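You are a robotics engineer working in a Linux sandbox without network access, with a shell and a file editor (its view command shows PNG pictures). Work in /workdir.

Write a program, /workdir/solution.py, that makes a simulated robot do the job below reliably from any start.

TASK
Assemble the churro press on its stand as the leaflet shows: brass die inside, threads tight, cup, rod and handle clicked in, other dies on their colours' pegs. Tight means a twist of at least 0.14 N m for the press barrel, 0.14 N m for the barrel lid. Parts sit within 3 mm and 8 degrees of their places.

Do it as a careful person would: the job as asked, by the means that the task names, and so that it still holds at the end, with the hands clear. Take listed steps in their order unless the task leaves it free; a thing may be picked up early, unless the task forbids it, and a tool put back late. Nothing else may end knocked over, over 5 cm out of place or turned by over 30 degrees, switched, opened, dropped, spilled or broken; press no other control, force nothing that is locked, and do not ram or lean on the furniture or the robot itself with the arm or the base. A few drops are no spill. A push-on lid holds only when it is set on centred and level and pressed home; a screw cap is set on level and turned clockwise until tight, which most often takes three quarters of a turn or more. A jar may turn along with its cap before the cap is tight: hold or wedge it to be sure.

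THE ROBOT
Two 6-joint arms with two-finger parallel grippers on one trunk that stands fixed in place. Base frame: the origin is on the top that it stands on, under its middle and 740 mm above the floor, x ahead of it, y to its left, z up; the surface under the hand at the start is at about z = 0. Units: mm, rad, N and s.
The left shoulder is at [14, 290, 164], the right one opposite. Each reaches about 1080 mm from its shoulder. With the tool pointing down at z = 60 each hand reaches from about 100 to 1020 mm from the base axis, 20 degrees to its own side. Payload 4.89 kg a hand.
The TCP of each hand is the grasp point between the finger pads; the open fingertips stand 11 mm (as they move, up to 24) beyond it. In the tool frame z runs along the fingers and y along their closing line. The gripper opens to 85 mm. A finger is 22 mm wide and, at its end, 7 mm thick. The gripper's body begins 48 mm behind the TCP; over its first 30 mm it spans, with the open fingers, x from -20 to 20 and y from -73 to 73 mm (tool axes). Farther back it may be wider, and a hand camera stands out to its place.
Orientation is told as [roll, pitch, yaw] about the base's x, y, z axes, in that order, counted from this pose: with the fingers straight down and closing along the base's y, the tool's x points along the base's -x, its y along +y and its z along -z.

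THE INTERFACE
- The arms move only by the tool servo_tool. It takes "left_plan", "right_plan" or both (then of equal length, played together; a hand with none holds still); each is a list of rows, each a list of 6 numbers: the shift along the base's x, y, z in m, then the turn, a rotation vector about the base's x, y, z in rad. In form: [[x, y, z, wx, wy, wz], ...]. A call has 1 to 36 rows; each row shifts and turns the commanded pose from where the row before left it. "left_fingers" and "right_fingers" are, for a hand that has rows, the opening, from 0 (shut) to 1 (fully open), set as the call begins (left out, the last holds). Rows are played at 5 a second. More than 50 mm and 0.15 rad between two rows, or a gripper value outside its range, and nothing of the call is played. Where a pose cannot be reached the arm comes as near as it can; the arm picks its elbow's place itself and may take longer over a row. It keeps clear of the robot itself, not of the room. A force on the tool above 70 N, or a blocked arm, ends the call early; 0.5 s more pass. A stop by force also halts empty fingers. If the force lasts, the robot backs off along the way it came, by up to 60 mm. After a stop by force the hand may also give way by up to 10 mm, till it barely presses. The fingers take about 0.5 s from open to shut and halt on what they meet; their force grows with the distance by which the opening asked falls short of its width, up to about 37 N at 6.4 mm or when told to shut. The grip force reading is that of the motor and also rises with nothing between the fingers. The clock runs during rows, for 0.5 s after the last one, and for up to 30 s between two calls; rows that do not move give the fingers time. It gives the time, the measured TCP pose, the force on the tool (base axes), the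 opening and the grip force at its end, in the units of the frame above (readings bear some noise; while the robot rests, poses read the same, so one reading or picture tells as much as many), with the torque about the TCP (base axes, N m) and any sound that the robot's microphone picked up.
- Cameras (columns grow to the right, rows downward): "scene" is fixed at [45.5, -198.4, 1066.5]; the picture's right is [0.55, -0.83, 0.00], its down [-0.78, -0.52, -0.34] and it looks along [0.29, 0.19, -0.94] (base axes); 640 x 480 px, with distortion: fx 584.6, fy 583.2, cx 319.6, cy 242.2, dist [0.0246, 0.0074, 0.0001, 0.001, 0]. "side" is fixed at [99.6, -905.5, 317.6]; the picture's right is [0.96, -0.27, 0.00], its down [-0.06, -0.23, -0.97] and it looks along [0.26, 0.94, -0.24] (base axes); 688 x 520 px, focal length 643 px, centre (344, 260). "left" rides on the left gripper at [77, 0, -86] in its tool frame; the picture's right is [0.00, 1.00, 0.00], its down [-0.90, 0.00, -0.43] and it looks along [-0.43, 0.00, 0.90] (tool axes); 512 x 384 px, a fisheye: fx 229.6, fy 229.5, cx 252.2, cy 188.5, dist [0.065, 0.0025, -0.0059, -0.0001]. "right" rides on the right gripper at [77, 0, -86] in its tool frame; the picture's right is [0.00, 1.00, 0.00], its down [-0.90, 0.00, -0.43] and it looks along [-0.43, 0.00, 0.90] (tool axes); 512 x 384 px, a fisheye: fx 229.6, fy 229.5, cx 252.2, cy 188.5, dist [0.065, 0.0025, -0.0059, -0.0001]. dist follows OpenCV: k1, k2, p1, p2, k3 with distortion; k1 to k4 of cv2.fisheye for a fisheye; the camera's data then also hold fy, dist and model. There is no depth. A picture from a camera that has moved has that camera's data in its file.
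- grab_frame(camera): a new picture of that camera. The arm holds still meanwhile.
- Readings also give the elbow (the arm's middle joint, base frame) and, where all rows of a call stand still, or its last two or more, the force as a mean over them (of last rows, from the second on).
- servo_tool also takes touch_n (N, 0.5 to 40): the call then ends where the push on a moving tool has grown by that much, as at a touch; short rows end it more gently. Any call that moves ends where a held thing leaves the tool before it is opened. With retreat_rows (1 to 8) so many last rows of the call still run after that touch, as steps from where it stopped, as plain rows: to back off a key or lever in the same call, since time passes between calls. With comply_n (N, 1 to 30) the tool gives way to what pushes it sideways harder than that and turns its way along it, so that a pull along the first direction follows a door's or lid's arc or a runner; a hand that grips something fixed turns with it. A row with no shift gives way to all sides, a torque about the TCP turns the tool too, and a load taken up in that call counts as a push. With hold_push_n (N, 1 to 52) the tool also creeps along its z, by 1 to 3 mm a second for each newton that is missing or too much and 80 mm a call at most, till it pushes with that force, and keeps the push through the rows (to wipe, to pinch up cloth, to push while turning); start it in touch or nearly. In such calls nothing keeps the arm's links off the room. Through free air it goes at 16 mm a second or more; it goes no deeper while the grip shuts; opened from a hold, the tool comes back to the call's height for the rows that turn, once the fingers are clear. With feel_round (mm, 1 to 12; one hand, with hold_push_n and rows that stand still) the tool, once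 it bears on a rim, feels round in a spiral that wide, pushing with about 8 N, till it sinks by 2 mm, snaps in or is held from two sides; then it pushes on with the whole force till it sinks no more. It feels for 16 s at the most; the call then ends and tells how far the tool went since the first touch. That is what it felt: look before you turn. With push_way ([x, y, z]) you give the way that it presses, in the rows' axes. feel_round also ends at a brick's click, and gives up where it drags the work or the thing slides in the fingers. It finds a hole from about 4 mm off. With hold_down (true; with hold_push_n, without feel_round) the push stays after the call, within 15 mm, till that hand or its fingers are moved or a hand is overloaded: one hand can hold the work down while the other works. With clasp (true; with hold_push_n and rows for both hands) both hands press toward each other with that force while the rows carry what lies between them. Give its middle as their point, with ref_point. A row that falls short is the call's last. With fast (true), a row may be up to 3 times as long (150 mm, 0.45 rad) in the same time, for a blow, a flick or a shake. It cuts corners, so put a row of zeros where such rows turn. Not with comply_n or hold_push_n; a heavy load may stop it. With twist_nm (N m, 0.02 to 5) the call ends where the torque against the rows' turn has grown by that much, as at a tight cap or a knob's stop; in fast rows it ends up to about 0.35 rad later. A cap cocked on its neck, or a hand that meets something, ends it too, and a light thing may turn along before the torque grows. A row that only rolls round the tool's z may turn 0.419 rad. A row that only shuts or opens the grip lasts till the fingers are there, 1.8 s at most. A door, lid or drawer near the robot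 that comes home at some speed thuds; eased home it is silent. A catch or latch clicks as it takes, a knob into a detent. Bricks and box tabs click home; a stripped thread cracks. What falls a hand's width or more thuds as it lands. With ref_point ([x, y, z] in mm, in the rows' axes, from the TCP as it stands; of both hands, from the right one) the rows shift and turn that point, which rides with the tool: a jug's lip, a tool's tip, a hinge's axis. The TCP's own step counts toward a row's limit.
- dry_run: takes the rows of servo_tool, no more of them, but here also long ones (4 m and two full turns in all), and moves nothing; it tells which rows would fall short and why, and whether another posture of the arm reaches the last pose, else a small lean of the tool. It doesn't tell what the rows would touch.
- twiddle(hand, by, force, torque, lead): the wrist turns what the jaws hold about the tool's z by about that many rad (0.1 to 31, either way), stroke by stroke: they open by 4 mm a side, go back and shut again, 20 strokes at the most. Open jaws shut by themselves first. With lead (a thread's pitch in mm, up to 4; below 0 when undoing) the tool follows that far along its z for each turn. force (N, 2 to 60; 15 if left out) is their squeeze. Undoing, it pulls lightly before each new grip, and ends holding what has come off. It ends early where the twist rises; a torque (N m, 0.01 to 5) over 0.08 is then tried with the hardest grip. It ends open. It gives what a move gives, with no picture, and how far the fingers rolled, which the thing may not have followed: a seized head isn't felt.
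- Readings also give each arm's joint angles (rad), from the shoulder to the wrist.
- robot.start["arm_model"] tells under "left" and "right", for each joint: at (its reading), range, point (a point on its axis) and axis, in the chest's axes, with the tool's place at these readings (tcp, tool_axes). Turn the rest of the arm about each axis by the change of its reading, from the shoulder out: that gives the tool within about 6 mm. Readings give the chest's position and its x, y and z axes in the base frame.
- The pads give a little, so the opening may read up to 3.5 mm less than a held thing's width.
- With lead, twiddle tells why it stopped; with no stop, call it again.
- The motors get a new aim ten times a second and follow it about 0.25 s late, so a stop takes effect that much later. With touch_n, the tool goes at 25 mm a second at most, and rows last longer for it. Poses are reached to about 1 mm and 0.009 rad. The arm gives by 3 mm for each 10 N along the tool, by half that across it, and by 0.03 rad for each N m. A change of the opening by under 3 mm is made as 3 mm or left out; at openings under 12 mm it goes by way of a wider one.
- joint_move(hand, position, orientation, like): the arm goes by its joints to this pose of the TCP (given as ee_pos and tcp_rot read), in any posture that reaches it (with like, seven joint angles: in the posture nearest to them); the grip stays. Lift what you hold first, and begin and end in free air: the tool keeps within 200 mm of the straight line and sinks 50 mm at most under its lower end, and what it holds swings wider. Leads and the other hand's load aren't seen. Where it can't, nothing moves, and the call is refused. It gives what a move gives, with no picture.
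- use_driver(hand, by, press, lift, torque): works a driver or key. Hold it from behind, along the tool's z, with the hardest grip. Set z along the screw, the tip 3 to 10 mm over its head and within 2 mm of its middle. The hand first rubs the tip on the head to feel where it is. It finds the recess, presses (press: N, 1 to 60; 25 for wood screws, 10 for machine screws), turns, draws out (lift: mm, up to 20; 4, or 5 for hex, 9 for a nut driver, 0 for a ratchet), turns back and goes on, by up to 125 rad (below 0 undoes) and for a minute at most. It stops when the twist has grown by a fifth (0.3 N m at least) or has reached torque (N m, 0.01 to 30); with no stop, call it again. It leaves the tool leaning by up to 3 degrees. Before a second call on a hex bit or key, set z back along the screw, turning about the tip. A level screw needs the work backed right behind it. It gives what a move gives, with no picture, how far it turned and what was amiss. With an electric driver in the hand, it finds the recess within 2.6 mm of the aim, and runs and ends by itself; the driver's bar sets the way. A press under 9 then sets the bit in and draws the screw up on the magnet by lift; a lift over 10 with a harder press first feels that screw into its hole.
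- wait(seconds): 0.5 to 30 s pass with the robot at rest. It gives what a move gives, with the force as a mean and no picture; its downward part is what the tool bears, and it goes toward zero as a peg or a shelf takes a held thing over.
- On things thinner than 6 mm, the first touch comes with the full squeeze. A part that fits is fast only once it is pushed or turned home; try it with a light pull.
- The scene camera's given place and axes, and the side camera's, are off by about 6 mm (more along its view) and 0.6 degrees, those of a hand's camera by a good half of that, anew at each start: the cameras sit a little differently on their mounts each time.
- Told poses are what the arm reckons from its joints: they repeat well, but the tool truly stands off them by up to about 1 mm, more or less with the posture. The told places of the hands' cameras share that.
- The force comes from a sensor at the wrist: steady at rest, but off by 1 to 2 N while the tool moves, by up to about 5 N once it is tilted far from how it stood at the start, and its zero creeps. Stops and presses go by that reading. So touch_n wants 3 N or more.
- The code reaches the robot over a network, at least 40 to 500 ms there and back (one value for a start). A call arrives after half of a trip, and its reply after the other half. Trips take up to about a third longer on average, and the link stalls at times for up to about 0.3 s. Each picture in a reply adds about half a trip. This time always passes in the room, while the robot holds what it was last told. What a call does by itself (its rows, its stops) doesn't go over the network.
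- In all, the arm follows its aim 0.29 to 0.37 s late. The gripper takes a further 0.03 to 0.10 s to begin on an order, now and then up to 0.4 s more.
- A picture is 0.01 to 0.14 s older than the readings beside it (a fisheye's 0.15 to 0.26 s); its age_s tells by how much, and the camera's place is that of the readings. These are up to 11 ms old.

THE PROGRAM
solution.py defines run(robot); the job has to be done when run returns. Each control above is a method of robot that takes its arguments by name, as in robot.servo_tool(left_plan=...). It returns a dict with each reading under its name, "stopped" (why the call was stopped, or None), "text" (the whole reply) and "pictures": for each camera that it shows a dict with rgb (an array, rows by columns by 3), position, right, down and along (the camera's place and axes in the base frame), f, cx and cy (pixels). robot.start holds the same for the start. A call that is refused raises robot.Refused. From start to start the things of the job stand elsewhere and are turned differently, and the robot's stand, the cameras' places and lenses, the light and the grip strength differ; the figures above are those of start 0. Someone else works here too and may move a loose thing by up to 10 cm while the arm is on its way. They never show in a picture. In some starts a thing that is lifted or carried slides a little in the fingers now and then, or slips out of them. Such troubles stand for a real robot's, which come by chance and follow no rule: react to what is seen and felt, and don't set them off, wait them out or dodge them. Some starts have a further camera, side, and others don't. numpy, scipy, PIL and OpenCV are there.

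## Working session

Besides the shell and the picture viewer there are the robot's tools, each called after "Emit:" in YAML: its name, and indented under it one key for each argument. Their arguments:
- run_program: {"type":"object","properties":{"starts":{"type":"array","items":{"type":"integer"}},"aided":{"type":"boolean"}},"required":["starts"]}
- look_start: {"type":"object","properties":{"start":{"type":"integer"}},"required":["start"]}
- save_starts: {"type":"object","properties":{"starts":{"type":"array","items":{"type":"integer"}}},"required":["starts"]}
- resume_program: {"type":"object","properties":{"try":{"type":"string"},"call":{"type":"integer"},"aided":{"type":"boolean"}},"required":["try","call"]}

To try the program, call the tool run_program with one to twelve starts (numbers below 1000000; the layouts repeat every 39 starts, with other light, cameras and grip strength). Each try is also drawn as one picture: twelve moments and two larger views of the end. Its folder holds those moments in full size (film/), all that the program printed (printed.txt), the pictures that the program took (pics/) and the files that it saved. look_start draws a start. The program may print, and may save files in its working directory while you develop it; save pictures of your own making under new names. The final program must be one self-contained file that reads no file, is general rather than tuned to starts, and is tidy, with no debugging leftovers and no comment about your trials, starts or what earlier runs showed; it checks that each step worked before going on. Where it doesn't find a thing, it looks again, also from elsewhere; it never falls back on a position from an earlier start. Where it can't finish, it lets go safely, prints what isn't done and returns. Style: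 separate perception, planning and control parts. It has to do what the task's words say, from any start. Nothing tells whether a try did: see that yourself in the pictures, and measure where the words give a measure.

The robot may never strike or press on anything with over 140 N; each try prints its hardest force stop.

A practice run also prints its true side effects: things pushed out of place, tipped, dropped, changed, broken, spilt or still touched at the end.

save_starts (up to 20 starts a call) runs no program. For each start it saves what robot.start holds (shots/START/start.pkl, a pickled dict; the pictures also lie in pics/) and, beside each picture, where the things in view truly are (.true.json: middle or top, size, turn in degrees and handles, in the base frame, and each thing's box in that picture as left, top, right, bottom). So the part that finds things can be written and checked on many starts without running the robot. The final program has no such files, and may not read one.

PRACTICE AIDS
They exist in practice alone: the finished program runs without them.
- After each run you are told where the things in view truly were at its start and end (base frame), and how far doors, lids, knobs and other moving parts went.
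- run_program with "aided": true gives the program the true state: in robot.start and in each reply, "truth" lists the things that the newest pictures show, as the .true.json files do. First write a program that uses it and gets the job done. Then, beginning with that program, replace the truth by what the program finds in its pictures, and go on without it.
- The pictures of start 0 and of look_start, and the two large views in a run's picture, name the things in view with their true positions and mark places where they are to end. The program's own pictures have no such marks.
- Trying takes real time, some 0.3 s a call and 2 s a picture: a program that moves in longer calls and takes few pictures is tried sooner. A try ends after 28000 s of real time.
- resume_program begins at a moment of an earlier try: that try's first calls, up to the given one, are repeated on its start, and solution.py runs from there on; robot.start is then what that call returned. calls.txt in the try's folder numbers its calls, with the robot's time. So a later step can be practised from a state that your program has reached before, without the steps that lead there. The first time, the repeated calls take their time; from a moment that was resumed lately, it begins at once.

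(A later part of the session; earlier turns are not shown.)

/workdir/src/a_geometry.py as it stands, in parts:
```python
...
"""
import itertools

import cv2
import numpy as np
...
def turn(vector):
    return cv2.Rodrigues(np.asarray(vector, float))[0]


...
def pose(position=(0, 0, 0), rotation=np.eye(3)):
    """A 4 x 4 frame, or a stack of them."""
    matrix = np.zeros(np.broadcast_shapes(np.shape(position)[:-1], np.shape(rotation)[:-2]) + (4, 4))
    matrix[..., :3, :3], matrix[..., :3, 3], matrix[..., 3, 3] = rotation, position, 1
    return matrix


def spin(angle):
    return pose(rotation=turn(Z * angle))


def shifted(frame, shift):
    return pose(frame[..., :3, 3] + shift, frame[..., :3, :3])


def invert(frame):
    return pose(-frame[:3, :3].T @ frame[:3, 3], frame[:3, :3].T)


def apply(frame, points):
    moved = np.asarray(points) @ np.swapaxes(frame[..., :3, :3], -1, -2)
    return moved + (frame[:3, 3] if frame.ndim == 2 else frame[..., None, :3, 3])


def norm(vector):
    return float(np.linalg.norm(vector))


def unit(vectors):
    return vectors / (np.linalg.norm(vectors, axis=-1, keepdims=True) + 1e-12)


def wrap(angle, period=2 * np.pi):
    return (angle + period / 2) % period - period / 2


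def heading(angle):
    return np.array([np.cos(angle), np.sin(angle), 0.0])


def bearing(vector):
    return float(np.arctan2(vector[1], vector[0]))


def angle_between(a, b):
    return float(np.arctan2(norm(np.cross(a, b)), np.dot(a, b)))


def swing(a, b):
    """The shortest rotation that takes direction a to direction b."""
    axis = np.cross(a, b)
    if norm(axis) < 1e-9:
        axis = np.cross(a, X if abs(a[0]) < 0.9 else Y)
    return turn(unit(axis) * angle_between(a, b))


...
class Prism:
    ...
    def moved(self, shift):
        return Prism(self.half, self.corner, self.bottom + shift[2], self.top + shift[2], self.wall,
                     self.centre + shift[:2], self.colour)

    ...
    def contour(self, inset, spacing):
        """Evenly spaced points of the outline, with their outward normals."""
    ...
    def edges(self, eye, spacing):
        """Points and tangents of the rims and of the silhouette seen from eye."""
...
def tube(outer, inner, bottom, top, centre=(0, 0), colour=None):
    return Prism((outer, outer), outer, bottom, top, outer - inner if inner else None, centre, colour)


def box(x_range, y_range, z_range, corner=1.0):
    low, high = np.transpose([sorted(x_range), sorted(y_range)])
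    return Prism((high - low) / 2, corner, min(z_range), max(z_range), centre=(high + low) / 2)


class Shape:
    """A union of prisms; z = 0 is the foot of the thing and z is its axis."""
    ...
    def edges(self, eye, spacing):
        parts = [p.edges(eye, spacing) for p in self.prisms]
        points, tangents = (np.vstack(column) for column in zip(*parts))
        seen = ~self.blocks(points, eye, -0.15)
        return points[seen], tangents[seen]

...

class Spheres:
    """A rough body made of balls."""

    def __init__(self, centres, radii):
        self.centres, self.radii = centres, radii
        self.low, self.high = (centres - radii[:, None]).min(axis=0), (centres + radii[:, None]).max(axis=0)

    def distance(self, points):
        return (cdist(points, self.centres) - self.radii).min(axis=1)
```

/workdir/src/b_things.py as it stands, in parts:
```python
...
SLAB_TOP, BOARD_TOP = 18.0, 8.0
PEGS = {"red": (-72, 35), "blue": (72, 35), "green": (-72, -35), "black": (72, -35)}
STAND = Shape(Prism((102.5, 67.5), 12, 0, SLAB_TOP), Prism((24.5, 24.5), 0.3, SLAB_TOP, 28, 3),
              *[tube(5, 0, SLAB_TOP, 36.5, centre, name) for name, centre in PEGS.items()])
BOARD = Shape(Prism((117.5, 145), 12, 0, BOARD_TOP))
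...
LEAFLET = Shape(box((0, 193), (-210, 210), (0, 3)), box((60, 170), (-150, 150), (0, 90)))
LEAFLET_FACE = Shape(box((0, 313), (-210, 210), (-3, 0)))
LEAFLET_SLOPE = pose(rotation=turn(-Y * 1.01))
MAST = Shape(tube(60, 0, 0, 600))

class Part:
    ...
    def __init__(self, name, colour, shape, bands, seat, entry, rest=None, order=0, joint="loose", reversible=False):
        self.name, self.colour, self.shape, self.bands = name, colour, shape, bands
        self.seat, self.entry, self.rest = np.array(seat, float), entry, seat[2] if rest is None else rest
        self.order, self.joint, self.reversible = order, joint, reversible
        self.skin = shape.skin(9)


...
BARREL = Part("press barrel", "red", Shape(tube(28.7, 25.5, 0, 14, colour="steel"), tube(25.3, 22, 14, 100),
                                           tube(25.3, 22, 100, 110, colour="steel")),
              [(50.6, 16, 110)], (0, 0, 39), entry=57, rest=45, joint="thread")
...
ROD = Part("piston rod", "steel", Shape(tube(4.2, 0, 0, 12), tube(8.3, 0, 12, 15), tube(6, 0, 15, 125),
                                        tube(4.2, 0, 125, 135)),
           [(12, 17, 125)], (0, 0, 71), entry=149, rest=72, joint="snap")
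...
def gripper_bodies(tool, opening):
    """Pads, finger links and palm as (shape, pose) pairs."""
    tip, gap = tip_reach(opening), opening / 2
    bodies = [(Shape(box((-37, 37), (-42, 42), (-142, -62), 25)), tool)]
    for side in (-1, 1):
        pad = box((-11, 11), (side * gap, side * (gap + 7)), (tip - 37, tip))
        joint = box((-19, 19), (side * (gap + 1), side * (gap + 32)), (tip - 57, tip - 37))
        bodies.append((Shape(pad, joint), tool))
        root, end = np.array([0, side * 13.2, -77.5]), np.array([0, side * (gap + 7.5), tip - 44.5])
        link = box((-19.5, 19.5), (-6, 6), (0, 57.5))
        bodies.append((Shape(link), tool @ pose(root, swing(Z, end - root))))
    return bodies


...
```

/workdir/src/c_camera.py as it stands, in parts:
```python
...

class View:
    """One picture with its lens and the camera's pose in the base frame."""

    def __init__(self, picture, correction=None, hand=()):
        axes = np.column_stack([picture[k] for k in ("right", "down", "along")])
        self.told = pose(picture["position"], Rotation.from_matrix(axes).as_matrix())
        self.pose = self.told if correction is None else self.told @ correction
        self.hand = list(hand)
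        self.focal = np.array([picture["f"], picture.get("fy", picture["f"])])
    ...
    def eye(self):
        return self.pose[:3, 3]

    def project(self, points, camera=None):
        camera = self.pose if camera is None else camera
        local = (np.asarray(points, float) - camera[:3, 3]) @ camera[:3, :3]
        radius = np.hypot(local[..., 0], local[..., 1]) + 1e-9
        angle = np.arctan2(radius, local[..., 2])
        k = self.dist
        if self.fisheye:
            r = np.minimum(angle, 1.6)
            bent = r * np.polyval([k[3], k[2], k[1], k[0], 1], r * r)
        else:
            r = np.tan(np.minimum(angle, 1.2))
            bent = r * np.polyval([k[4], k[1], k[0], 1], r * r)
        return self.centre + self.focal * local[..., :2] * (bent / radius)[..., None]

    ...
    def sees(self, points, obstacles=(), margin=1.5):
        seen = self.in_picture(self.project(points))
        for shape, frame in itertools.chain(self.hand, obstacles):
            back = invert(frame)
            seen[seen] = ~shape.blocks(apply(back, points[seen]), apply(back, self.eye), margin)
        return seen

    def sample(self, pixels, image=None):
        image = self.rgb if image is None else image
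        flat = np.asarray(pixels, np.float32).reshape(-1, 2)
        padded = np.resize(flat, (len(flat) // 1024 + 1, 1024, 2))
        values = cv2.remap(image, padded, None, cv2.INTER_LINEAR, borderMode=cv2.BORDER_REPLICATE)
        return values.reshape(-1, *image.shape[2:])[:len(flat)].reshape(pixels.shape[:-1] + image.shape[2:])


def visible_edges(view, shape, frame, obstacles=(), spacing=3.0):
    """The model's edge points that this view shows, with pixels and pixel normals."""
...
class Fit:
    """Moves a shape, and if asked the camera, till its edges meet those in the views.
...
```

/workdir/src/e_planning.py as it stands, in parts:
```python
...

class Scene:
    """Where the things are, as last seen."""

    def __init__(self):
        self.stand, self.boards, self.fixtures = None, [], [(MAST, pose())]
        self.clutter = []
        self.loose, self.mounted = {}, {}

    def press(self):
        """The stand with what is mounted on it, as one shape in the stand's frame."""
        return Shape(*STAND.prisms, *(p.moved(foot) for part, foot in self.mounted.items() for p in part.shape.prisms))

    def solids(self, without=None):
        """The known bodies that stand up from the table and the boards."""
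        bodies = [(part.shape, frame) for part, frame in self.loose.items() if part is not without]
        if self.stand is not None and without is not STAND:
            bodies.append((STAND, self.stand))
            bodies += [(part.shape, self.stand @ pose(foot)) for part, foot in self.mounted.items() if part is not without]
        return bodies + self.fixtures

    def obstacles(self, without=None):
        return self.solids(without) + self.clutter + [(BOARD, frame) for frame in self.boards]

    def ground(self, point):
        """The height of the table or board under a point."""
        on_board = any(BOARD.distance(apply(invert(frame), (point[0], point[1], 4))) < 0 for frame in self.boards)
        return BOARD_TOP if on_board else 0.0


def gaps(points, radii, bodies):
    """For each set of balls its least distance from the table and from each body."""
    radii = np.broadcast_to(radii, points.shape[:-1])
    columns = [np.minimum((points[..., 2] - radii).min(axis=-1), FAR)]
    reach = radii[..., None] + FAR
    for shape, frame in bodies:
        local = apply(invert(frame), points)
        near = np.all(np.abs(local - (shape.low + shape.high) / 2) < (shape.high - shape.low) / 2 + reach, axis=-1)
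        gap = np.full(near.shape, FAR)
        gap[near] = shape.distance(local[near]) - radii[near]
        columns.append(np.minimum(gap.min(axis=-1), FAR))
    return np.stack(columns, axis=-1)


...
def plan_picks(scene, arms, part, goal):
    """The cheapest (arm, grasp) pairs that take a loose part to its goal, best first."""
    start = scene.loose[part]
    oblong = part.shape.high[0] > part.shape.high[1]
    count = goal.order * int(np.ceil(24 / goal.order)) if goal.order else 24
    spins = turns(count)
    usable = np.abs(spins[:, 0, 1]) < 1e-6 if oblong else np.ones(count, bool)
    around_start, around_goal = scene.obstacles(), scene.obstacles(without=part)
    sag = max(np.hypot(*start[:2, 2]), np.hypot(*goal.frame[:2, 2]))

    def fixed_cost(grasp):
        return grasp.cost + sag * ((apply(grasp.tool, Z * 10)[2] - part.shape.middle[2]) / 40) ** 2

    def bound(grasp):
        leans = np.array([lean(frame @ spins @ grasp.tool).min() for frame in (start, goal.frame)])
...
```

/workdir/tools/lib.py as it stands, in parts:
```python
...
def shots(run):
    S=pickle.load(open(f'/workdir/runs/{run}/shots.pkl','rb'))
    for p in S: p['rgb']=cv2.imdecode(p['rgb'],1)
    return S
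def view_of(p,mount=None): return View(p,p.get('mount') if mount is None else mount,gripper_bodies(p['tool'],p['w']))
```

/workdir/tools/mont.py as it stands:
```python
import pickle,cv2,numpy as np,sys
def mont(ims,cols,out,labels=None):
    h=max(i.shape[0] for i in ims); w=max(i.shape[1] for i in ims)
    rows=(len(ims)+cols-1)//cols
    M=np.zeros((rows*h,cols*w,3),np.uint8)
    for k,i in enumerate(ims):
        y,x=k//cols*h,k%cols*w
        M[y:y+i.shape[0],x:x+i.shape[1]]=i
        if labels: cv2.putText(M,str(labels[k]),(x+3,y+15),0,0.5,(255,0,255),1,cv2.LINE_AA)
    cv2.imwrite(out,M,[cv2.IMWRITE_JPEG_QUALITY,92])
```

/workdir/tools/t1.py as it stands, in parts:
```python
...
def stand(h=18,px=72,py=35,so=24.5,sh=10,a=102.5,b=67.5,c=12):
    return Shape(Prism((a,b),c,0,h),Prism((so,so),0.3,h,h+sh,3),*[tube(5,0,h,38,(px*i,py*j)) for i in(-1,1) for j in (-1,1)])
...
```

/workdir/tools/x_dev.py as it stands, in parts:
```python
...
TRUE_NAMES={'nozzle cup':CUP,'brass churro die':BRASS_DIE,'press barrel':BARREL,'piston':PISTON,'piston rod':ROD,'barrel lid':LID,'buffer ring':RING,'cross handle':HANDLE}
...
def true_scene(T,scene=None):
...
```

```bash
cd /workdir; cat > tools/sub.py <<'EOF'
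def sub(f,a,b):
    f='/workdir/src/'+[n for n in __import__('os').listdir('/workdir/src') if n.startswith(f)][0]
    s=open(f).read(); assert s.count(a)>=1,(f,a); open(f,'w').write(s.replace(a,b))
EOF
python3 - <<'EOF'
exec(open('/workdir/tools/sub.py').read())
sub('a_','import itertools\n','import itertools\nfrom functools import cached_property\n')
sub('a_','''

class Spheres:''','''
    def core(self, spacing):
        """Points inside the walls that have the thing's own colour."""
        rings = [(p.contour(min(p.wall or np.inf, p.half.min()) / 2, min(spacing, p.half.min() / 2))[0], z)
                 for p in self.prisms if p.colour is None
                 for z in np.linspace(p.bottom, p.top, int((p.top - p.bottom) / spacing) + 3)[1:-1]]
        return np.vstack([np.column_stack([flat, np.full(len(flat), z)]) for flat, z in rings])


class Spheres:''')
sub('b_','self.skin = shape.skin(9)','self.skin, self.core = shape.skin(9), shape.core(12)\n        self.oblong = shape.high[0] > shape.high[1]')
sub('e_','''    oblong = part.shape.high[0] > part.shape.high[1]
''','')
sub('e_','if oblong else','if part.oblong else')
sub('b_','MAST = Shape(tube(60, 0, 0, 600))','MAST = Shape(box((-150, 75), (-50, 50), (0, 220), 30), box((-150, 30), (-90, 40), (220, 700), 30))')
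sub('b_','''        root, end = np.array([0, side * 13.2, -77.5]), np.array([0, side * (gap + 7.5), tip - 44.5])
        link = box((-19.5, 19.5), (-6, 6), (0, 57.5))
        bodies.append((Shape(link), tool @ pose(root, swing(Z, end - root))))''','''        root, end = np.array([0, side * 13.2, -77.5]), np.array([0, side * (gap + 7.5), tip - 44.5])
        links = Shape(box((-19.5, 19.5), (-6, 6), (0, 57.5)), box((-14, 14), (0, side * 36), (0, 57.5)))
        bodies.append((links, tool @ pose(root, swing(Z, end - root))))''')
sub('c_','''class View:''','''# Ranges of log(red / green), log(blue / green) and log brightness, where grey is
# (0, 0) and the wooden table top is WOOD.
WOOD = np.array([0.28, -0.35, 0.0])
COLOURS = {
    "wood": ((0.18, 0.45), (-0.5, -0.22), (-0.9, 0.4)),
    "board": ((-0.17, -0.06), (0.04, 0.16), (-0.8, 0.25)),
    "white": ((-0.06, 0.08), (-0.12, 0.05), (0.3, 2.0)),
    "steel": ((-0.04, 0.10), (-0.12, 0.04), (-0.5, 0.6)),
    "black": ((-0.15, 0.15), (-0.2, 0.2), (-4.0, -0.65)),
    "brown": ((0.22, 0.6), (-0.5, -0.12), (-1.8, -0.3)),
    "brass": ((0.1, 0.5), (-2.0, -0.62), (-1.4, 0.5)),
    "blue": ((-1.6, -0.28), (0.3, 1.6), (-1.5, 0.5)),
    "green": ((-2.0, -0.35), (-1.0, -0.1), (-1.5, 0.5)),
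    "red": ((0.58, 2.5), (-0.45, 0.15), (-1.5, 0.5)),
}


def likeness(tones, colour):
    """From 1 for tones within the colour's ranges down to 0 for those well outside."""
    low, high = np.transpose(COLOURS[colour])
    outside = np.maximum(np.maximum(low - tones, tones - high), 0) / (0.05, 0.05, 0.12)
    return np.exp(-(outside ** 2).sum(axis=-1))


class View:''')
sub('c_','''    def project(self''','''    @cached_property
    def tones(self):
        """The picture in the terms of COLOURS, freed of the camera's cast and exposure."""
        red, green, blue = np.log(cv2.GaussianBlur(self.rgb, (0, 0), 0.7) + 4).transpose(2, 0, 1)
        tones = np.dstack([red - green, blue - green, (red + green + blue) / 3])
        wooden = (np.abs(tones[..., :2] - (0.33, -0.5)) < (0.21, 0.3)).all(axis=-1) & (green > 4)
        table = np.median(tones[wooden], axis=0) if wooden.mean() > 0.005 else (0.3, -0.37, 4.85)
        return (tones - table + WOOD).astype(np.float32)

    @cached_property
    def steps(self):
        """The colour gradient's structure tensor at each pixel: xx - yy, 2 xy and xx + yy."""
        smooth = cv2.GaussianBlur(self.rgb, (0, 0), 0.6)
        dx, dy = (cv2.Sobel(smooth, cv2.CV_32F, *order, scale=1 / 8) for order in ((1, 0), (0, 1)))
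        tensor = np.dstack([(dx * dx - dy * dy).sum(axis=2), (2 * dx * dy).sum(axis=2), (dx * dx + dy * dy).sum(axis=2)])
        return cv2.GaussianBlur(tensor / (tensor[..., 2:] + 60), (0, 0), 0.7)

    def project(self''')
s=open('/workdir/src/e_planning.py').read()
i=s.index('class Scene:'); j=s.index('def gaps(')
open('/workdir/src/e_planning.py','w').write(s[:i]+s[j:])
EOF
cat > src/d_detect.py <<'EOF'


class Scene:
    """Where the things are, as last seen."""

    def __init__(self):
        self.stand, self.boards, self.fixtures, self.clutter = None, [], [(MAST, pose())], []
        self.loose, self.mounted = {}, {}

    def press(self):
        """The stand with what is mounted on it, as one shape in the stand's frame."""
        return Shape(*STAND.prisms, *(p.moved(foot) for part, foot in self.mounted.items() for p in part.shape.prisms))

    def solids(self, without=None):
        """The known bodies that stand up from the table and the boards."""
        bodies = [(part.shape, frame) for part, frame in self.loose.items() if part is not without]
        if self.stand is not None and without is not STAND:
            bodies.append((STAND, self.stand))
            bodies += [(part.shape, self.stand @ pose(foot)) for part, foot in self.mounted.items() if part is not without]
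        return bodies + self.fixtures

    def obstacles(self, without=None):
        return self.solids(without) + self.clutter + [(BOARD, frame) for frame in self.boards]

    def plates(self):
        """The flat things that a part may lie on."""
        return [(BOARD.prisms[0], frame) for frame in self.boards] + [(STAND.prisms[0], self.stand)]

    def ground(self, points):
        """The height of the table, board or slab under each point."""
        under = np.asarray(points) * (1, 1, 0) + 4 * Z
        return np.max([(plate.distance(apply(invert(frame), under)) < 0) * plate.top for plate, frame in self.plates()], axis=0)


class Chart:
    """A patch of the table at one height, as the views show it from above."""

    CELL = 4.0

    def __init__(self, views, height, centre=(350, 0), half=(430, 700), obstacles=()):
        self.origin = np.subtract(centre[:2], half)
        cells = np.moveaxis(np.indices((2 * np.array(half) / self.CELL).astype(int)), 0, -1)
        self.points = np.dstack([self.origin + self.CELL * cells, np.full(cells.shape[:2], height)])
        self.weights, self.tones, self.edges = [], [], []
        for view in views:
            pixels = view.project(self.points)
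            seen = view.sees(self.points.reshape(-1, 3), obstacles, margin=3).reshape(cells.shape[:2])
            self.weights.append(seen * unit(view.eye - self.points)[..., 2] ** 4)
            self.tones.append(view.sample(pixels, view.tones))
            self.edges.append(view.sample(pixels, cv2.blur(view.steps[..., 2], (3, 3))))

    def mean(self, layers):
        return (np.multiply(self.weights, layers).sum(axis=0) / (np.sum(self.weights, axis=0) + 0.02)).astype(np.float32)

    def colour(self, *names):
        return self.mean([np.max([likeness(tones, name) for name in names], axis=0) for tones in self.tones])

    def rectangles(self, evidence, size, yaws, count, rim=12.0):
        """The places (score, x, y, yaw) where a rectangle holds more evidence than its rim, best first."""
        reach = int((norm(size) / 2 + rim) / self.CELL) + 1
        offsets = self.CELL * np.moveaxis(np.mgrid[-reach:reach + 1, -reach:reach + 1], 0, -1)
        scores = []
        for yaw in yaws:
            beyond = (np.abs(offsets @ turn(Z * yaw)[:2, :2]) - np.array(size) / 2).max(axis=-1)
            inside = np.clip(0.5 - beyond / self.CELL, 0, 1)
            around = np.clip(0.5 - (beyond - rim) / self.CELL, 0, 1) - inside
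            kernel = inside / inside.sum() - around / around.sum()
            scores.append(cv2.filter2D(evidence, -1, kernel, borderType=cv2.BORDER_CONSTANT))
        best, which = np.max(scores, axis=0), np.argmax(scores, axis=0)
        peaks = np.argwhere((best == ndimage.maximum_filter(best, int(min(size) / self.CELL) | 5)) & (best > 0.02))
        found = [(best[i, j], *self.points[i, j, :2], yaws[which[i, j]]) for i, j in peaks]
        return sorted(found, reverse=True)[:count]


class Clutter:
    """Big unknown things on the table, taken to be of one height."""

    HEIGHT = 120.0

    def __init__(self, chart, occupied):
        self.origin = chart.origin
        self.field = ndimage.distance_transform_edt(~occupied) * Chart.CELL if occupied.any() else np.full(occupied.shape, 1e3)
        self.low, self.high = chart.points[0, 0] * (1, 1, 0), np.append(chart.points[-1, -1, :2], self.HEIGHT)

    def distance(self, points):
        cells = np.moveaxis((points[..., :2] - self.origin) / Chart.CELL, -1, 0)
        side = ndimage.map_coordinates(self.field, cells, order=1, mode="nearest")
        return np.hypot(side, np.maximum(points[..., 2] - self.HEIGHT, 0))


def edge_agreement(views, shape, frame, obstacles=(), offsets=np.zeros((1, 3))):
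    """For each offset of the shape, the share of its edges that the views bear out."""
    total, count = np.zeros(len(offsets)), 10
    for view in views:
        points, _, normals = visible_edges(view, shape, frame, obstacles, spacing=4.0)
        if len(points):
            steps = view.sample(view.project(apply(frame, points) + offsets[:, None]), view.steps)
            across = steps[..., 0] * (normals[:, 0] ** 2 - normals[:, 1] ** 2) + steps[..., 1] * 2 * normals.prod(axis=1)
            total += np.maximum(across, -0.2).sum(axis=1)
            count += len(points)
    return total / count


def colour_agreement(views, points, colour, obstacles=()):
    shares = [likeness(view.sample(view.project(points), view.tones), colour)[view.sees(points, obstacles)] for view in views]
    return np.concatenate(shares).sum() / (sum(map(len, shares)) + 1)


def grid(reach, step):
    """Level offsets within a square."""
    line = np.arange(-reach, reach + 0.01, step)
    return np.array([(x, y, 0) for x in line for y in line])


def nearest_views(views, point, count):
    showing = [view for view in views if view.sees(np.array([point]))[0]]
    return sorted(showing, key=lambda view: norm(view.eye - point))[:count]


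def nearby(bodies, point, reach=220):
    return [(shape, frame) for shape, frame in bodies if shape.distance(apply(invert(frame), point)) < reach]


def level_fit(views, shape, frame, reaches, obstacles=(), spread=(4, 4, 0.05)):
    return Fit(views, shape, lambda x: shifted(frame, (x[0], x[1], 0)) @ spin(x[2]), spread, reaches, obstacles)


def find_stand(views, scene, **patch):
    """The stand's pose, by its white slab and its coloured pegs, or None."""
    chart, press, best = Chart(views, SLAB_TOP, **patch), scene.press(), (0.25, None)
    for _, x, y, yaw in chart.rectangles(chart.colour("white"), (205, 135), np.arange(0, np.pi, 0.06), 3):
        near = nearest_views(views, (x, y, SLAB_TOP), 4)
        fit = level_fit(near, press, pose((x, y, 0), turn(Z * yaw)), (8, 5, 3, 2))
        for frame in (fit.pose, fit.pose @ spin(np.pi)) if near else ():
            pegs = [colour_agreement(near, apply(frame, grid(3, 3) + (*centre, 30)), name) for name, centre in PEGS.items()]
            best = max(best, (fit.support * (0.5 + np.mean(pegs)), frame), key=lambda pair: pair[0])
    return best[1]


def calibrate(views, stand):
    """The correction of one hand camera's mount, from its views of the stand."""
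    def mount(x):
        return pose(x[4:7], turn(x[7:10]))

    fit = Fit(views, STAND, lambda x: shifted(stand @ spin(x[3]), x[:3]), [5, 5, 2, 0.05, 4, 4, 4, 0.01, 0.01, 0.01],
              (10, 7, 5, 3, 2, 1.5, 1.5), mount=mount)
    return mount(fit.x), fit


def find_leaflet(chart):
    """The bodies of the leaflet, which stands behind the work and faces the robot."""
    found = chart.rectangles(1 - chart.colour("wood", "board"), (193, 420), np.arange(-0.3, 0.31, 0.02), 6, rim=16)
    for _, x, y, yaw in found:
        if x > 450 and abs(y) < 350:
            frame = pose((x, y, 0), turn(Z * yaw)) @ pose((-96.5, 0, 0))
            return [(LEAFLET, frame), (LEAFLET_FACE, frame @ LEAFLET_SLOPE)]
    return []


def find_boards(views, chart):
    boards = []
    for score, x, y, yaw in chart.rectangles(chart.colour("board") - chart.colour("wood"), (235, 290), np.arange(0, np.pi, 0.04), 2):
        fit = level_fit(nearest_views(views, (x, y, 0), 4), BOARD, pose((x, y, 0), turn(Z * yaw)), (8, 5, 3, 2))
        if score > 0.5 and fit.support > 0.3:
            boards.append(fit.pose)
    return boards


def find_clutter(chart, scene):
    """What is big, and neither table, board, stand nor leaflet."""
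    unknown = (chart.colour("wood") < 0.1) & (np.sum(chart.weights, axis=0) > 0.05)
    for shape, frame in [(BOARD, frame) for frame in scene.boards] + scene.solids():
        unknown &= shape.distance(apply(invert(frame), chart.points)) > 25
    unknown &= chart.points[..., 0] > 200
    return Clutter(chart, ndimage.binary_opening(unknown, np.ones((17, 17))))


def resting_ways(part, usual):
    """The rotations in which a part usually lies, or else those in which it may land."""
    upright, inverted = np.eye(3), turn(X * np.pi)
    lying = [turn(X * np.pi / 2)] if part.oblong else [turn(Y * np.pi / 2), turn(-Y * np.pi / 2)]
    if part is BARREL:
        return [upright, *lying] if usual else [inverted]
    if usual:
        return [upright]
    return lying[:1] if part.reversible or part.oblong else [*lying, inverted]


def laid_down(scene, part, middle, rotation):
    """Poses in which a part may rest there: flat, or tipped over the edge of a plate."""
    def dropped(turned):
        frame = pose(middle, turned) @ pose(-part.shape.middle)
        skin = apply(frame, part.skin)
        return shifted(frame, -Z * (skin[:, 2] - scene.ground(skin)).min()), np.ptp(scene.ground(skin)) > 0

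    flat, on_edge = dropped(rotation)
    if not on_edge:
        return [flat]
    around = unit(np.array([heading(angle) for angle in np.arange(0, 6.28, 0.2)]))
    uphill = unit(sum(scene.ground(middle + radius * around) @ around for radius in (8, 16, 24, 40)))
    tipped = [dropped(turn(np.cross(uphill, Z) * angle) @ rotation)[0] for angle in np.arange(0.05, 0.7, 0.05)]
    lowest = min(tipped, key=lambda frame: apply(frame, part.shape.middle)[2])
    return [flat, lowest, shifted(flat, -Z * apply(flat, part.skin)[:, 2].min())]


def rating(views, part, frame, obstacles):
    """How well the views bear out a part's edges and colour at this pose, from 0 to 1."""
    colour = colour_agreement(views, apply(frame, part.core), part.colour, obstacles)
    return edge_agreement(views, part.shape, frame, obstacles)[0] * min(1.0, 0.2 + 1.3 * colour)


def free_fit(views, part, frame, obstacles, reaches=(4, 3, 2, 1.5)):
    centred = frame @ pose(part.shape.middle)
    spread = (3, 3, 3, 0.1, 0.1, 0.1 if part.oblong else 1e-4)
    return Fit(views, part.shape, lambda x: centred @ pose(x[:3], turn(x[3:])) @ pose(-part.shape.middle),
               spread, reaches, obstacles).pose


def refine(views, scene, part, frame, obstacles):
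    """Fits a part freely, and once more as lying flat if it nearly does."""
    frame = free_fit(views, part, frame, obstacles)
    up = Z * np.sign(frame[2, 2])
    middle = apply(frame, part.shape.middle)
    level = pose(middle, swing(frame[:3, 2], up) @ frame[:3, :3]) @ pose(-part.shape.middle)
    sag = apply(level, part.skin)[:, 2].min() - scene.ground(middle)
    if angle_between(frame[:3, 2], up) < (0.03 if part is ROD else 0.09) and abs(sag) < 3.5:
        return level_fit(views, part.shape, shifted(level, -Z * sag), (2, 1.5), obstacles,
                         (2, 2, 0.03 if part.oblong else 1e-4)).pose
    return frame


def sightings(views, chart, scene, part, usual=True, count=4):
    """Likely poses of a loose part within the chart, as (rating, pose), best first."""
    evidence = chart.colour(part.colour)
    if part.colour in ("steel", "brown"):
        evidence = chart.mean([likeness(t, part.colour) * e for t, e in zip(chart.tones, chart.edges)])
    for shape, frame in scene.fixtures + scene.clutter:
        evidence[shape.distance(apply(invert(frame), chart.points)) < 5] = 0
    guesses, offsets = [], grid(8, 2)
    for way in resting_ways(part, usual):
        size = np.maximum(np.ptp(part.skin @ way.T, axis=0)[:2], 20)
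        round_seen = abs(way[2, 2]) > 0.5 and not part.oblong
        for _, x, y, yaw in chart.rectangles(evidence, size, [0.0] if round_seen else np.arange(0, np.pi, np.pi / 24), count):
            middle = np.array([x, y, 20.0])
            near, obstacles = nearest_views(views, middle, 3), nearby(scene.solids(without=part), middle)
            for frame in laid_down(scene, part, middle, turn(Z * yaw) @ way) if near else ():
                frame = shifted(frame, offsets[np.argmax(edge_agreement(near, part.shape, frame, obstacles, offsets))])
                guesses.append((rating(near, part, frame, obstacles), frame, near, obstacles))
    found = []
    for first, frame, near, obstacles in sorted(guesses, key=lambda guess: -guess[0])[:4]:
        if not found or first > 0.55 * found[0][0]:
            frame = refine(near, scene, part, frame, obstacles)
            found.append((rating(near, part, frame, obstacles), frame))
    return sorted(found, key=lambda sighting: -sighting[0])
EOF
cat > tools/t_survey.py <<'EOF'
exec(open('/workdir/tools/lib.py').read())
def err(part,F,t):
    c=apply(F,part.shape.middle); tilt=np.degrees(np.arccos(F[2,2]))
    s=f"{norm((c-t['centre'])[:2]):.1f}/{c[2]-t['centre'][2]:.1f}/t{tilt-t['tilt']:.0f}"
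    if t['tilt']>45: s+=f"/y{np.degrees(wrap(bearing(F[:3,2])-np.radians(t['yaw']))):.0f}"
    return s
def prepare(run):
    S=shots(run); T=[p for p in S if p['tag'].startswith('cal')][-1]['truth']; ts=true_scene(T); sc=Scene()
    P=[p for p in S if p['tag'] in('survey','calhigh')]; V=[view_of(p,np.eye(4)) for p in P]
    SV=[v for v,p in zip(V,P) if p['tag']=='survey']
    t=time.time(); sc.stand=find_stand(SV,sc); out=f"{run} stand {(sc.stand-ts.stand)[:2,3]} {np.degrees(wrap(bearing(sc.stand[:3,0])-bearing(ts.stand[:3,0]))):.1f} {time.time()-t:.1f}s"
    M={}
    for side in('left','right'): M[side],f=calibrate([v for v,p in zip(V,P) if p['side']==side],sc.stand)
    t=time.time(); ch=Chart(SV,0); lf=find_leaflet(ch); sc.fixtures+=lf; sc.boards=find_boards(SV,ch); sc.clutter=[(find_clutter(ch,sc),pose())]
    out+=f" leaflet {(lf[0][1]-ts.fixtures[1][1])[:2,3]} {np.degrees(wrap(bearing(lf[0][1][:3,0])-bearing(ts.fixtures[1][1][:3,0]))):.1f} boards "+' '.join(f"{min(norm((b-q)[:2,3]) for q in ts.boards):.1f}" for b in sc.boards)+f' {time.time()-t:.1f}s'
    print(out); return S,T,sc,SV,M,ch
if __name__=='__main__':
  ims=[]
  for run in sys.argv[1:]:
    S,T,sc,SV,M,ch=prepare(run)
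    ims.append((255*np.dstack([ch.colour('board'),sc.clutter[0][0].field==0,ch.colour('wood')])).astype(np.uint8)[::-1,::-1])
    t=time.time(); c2=Chart(SV,16); out=[]
    for k,tr in T.items():
        part=TRUE_NAMES.get(k)
        if part:
            f=sightings(SV,c2,sc,part)
            far=[s for s,F in f if norm(apply(F,part.shape.middle)-tr['centre'])>12]
            out.append(f"{k.split()[0 if 'die' in k else -1]} {f[0][0]:.2f}({max(far,default=0):.2f}) {err(part,f[0][1],tr)}" if f else k+' NONE')
    print('   ',' | '.join(out),f'{time.time()-t:.1f}s',flush=True)
  mont([cv2.resize(i,None,fx=2,fy=2) for i in ims],2,'view/a.jpg')
EOF
python3 tools/t_survey.py 017_start1 017_start3 017_start4 017_start6
```

```text
017_start1 stand [ 1.67 -1.68] 0.5 1.5s leaflet [ 26.99 -23.32] -1.0 boards 0.6 0.6 1.3s
    red 0.69(0.00) 0.5/0.0/t0 | green 0.67(0.00) 0.6/0.0/t0 | blue 0.72(0.00) 0.9/0.0/t0 | black 0.62(0.00) 0.4/0.0/t0 | brass 0.72(0.00) 0.7/0.0/t0 | piston 0.53(0.00) 0.4/0.0/t0 | ring 0.50(0.35) 1.0/-1.3/t-5 | cup 0.41(0.41) 753.0/-11.8/t2 | barrel 0.53(0.00) 1.0/-2.9/t1/y-0 | rod 0.19(0.19) 761.3/-8.5/t0 | lid 0.29(0.29) 212.2/-6.0/t-12 | handle 0.61(0.40) 0.8/0.0/t0 3.9s
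017_start3 stand [-3.72  0.69] -0.3 1.4s leaflet [-1.01  4.68] -1.0 boards 0.7 0.5 1.3s
    red 0.73(0.00) 0.6/0.0/t0 | green 0.68(0.00) 0.7/0.0/t0 | blue 0.73(0.00) 0.7/0.0/t0 | black 0.61(0.00) 0.8/0.0/t0 | brass 0.72(0.00) 0.8/0.0/t0 | piston 0.53(0.00) 0.7/0.0/t0 | ring 0.63(0.00) 0.5/0.0/t0 | cup 0.58(0.44) 0.7/0.0/t0 | barrel 0.50(0.00) 1.2/0.6/t0/y92 | rod 0.17(0.17) 416.9/-10.8/t7 | lid 0.62(0.62) 576.1/5.2/t7 | handle 0.65(0.00) 0.9/0.0/t0 4.2s
017_start4 stand [-1.27 -2.08] -0.4 1.3s leaflet [ 49. -32.] 0.0 boards 0.4 0.9 1.3s
    red 0.68(0.00) 0.8/0.0/t0 | green 0.69(0.00) 0.4/0.0/t0 | blue 0.71(0.00) 0.5/0.0/t0 | black 0.60(0.00) 1.2/0.0/t0 | brass 0.63(0.00) 1.0/0.1/t-3 | piston 0.56(0.00) 0.6/2.6/t-6 | ring 0.52(0.40) 1.2/0.0/t0 | cup 0.36(0.36) 792.6/-8.0/t0 | barrel 0.55(0.00) 0.7/0.8/t0/y34 | rod 0.38(0.38) 706.0/-8.1/t3 | lid 0.31(0.31) 207.9/-3.0/t16 | handle 0.68(0.68) 730.9/-8.0/t0 5.2s
017_start6 stand [-1.75  3.6 ] 0.1 1.5s leaflet [61.94  5.37] -2.0 boards 0.4 1.7 1.5s
    red 0.63(0.00) 0.2/0.0/t0 | green 0.70(0.00) 0.7/0.0/t0 | blue 0.70(0.00) 0.6/0.0/t0 | black 0.64(0.00) 0.7/0.0/t0 | brass 0.60(0.00) 0.8/0.0/t0 | piston 0.55(0.00) 0.5/0.0/t0 | ring 0.64(0.00) 1.2/0.0/t0 | cup 0.32(0.32) 656.7/-2.7/t16 | barrel 0.56(0.00) 2.1/-0.3/t2/y-85 | rod 0.10(0.10) 803.7/-7.9/t4 | lid 0.31(0.31) 296.2/10.5/t-14 | handle 0.51(0.51) 640.2/-8.0/t0 4.7s
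```

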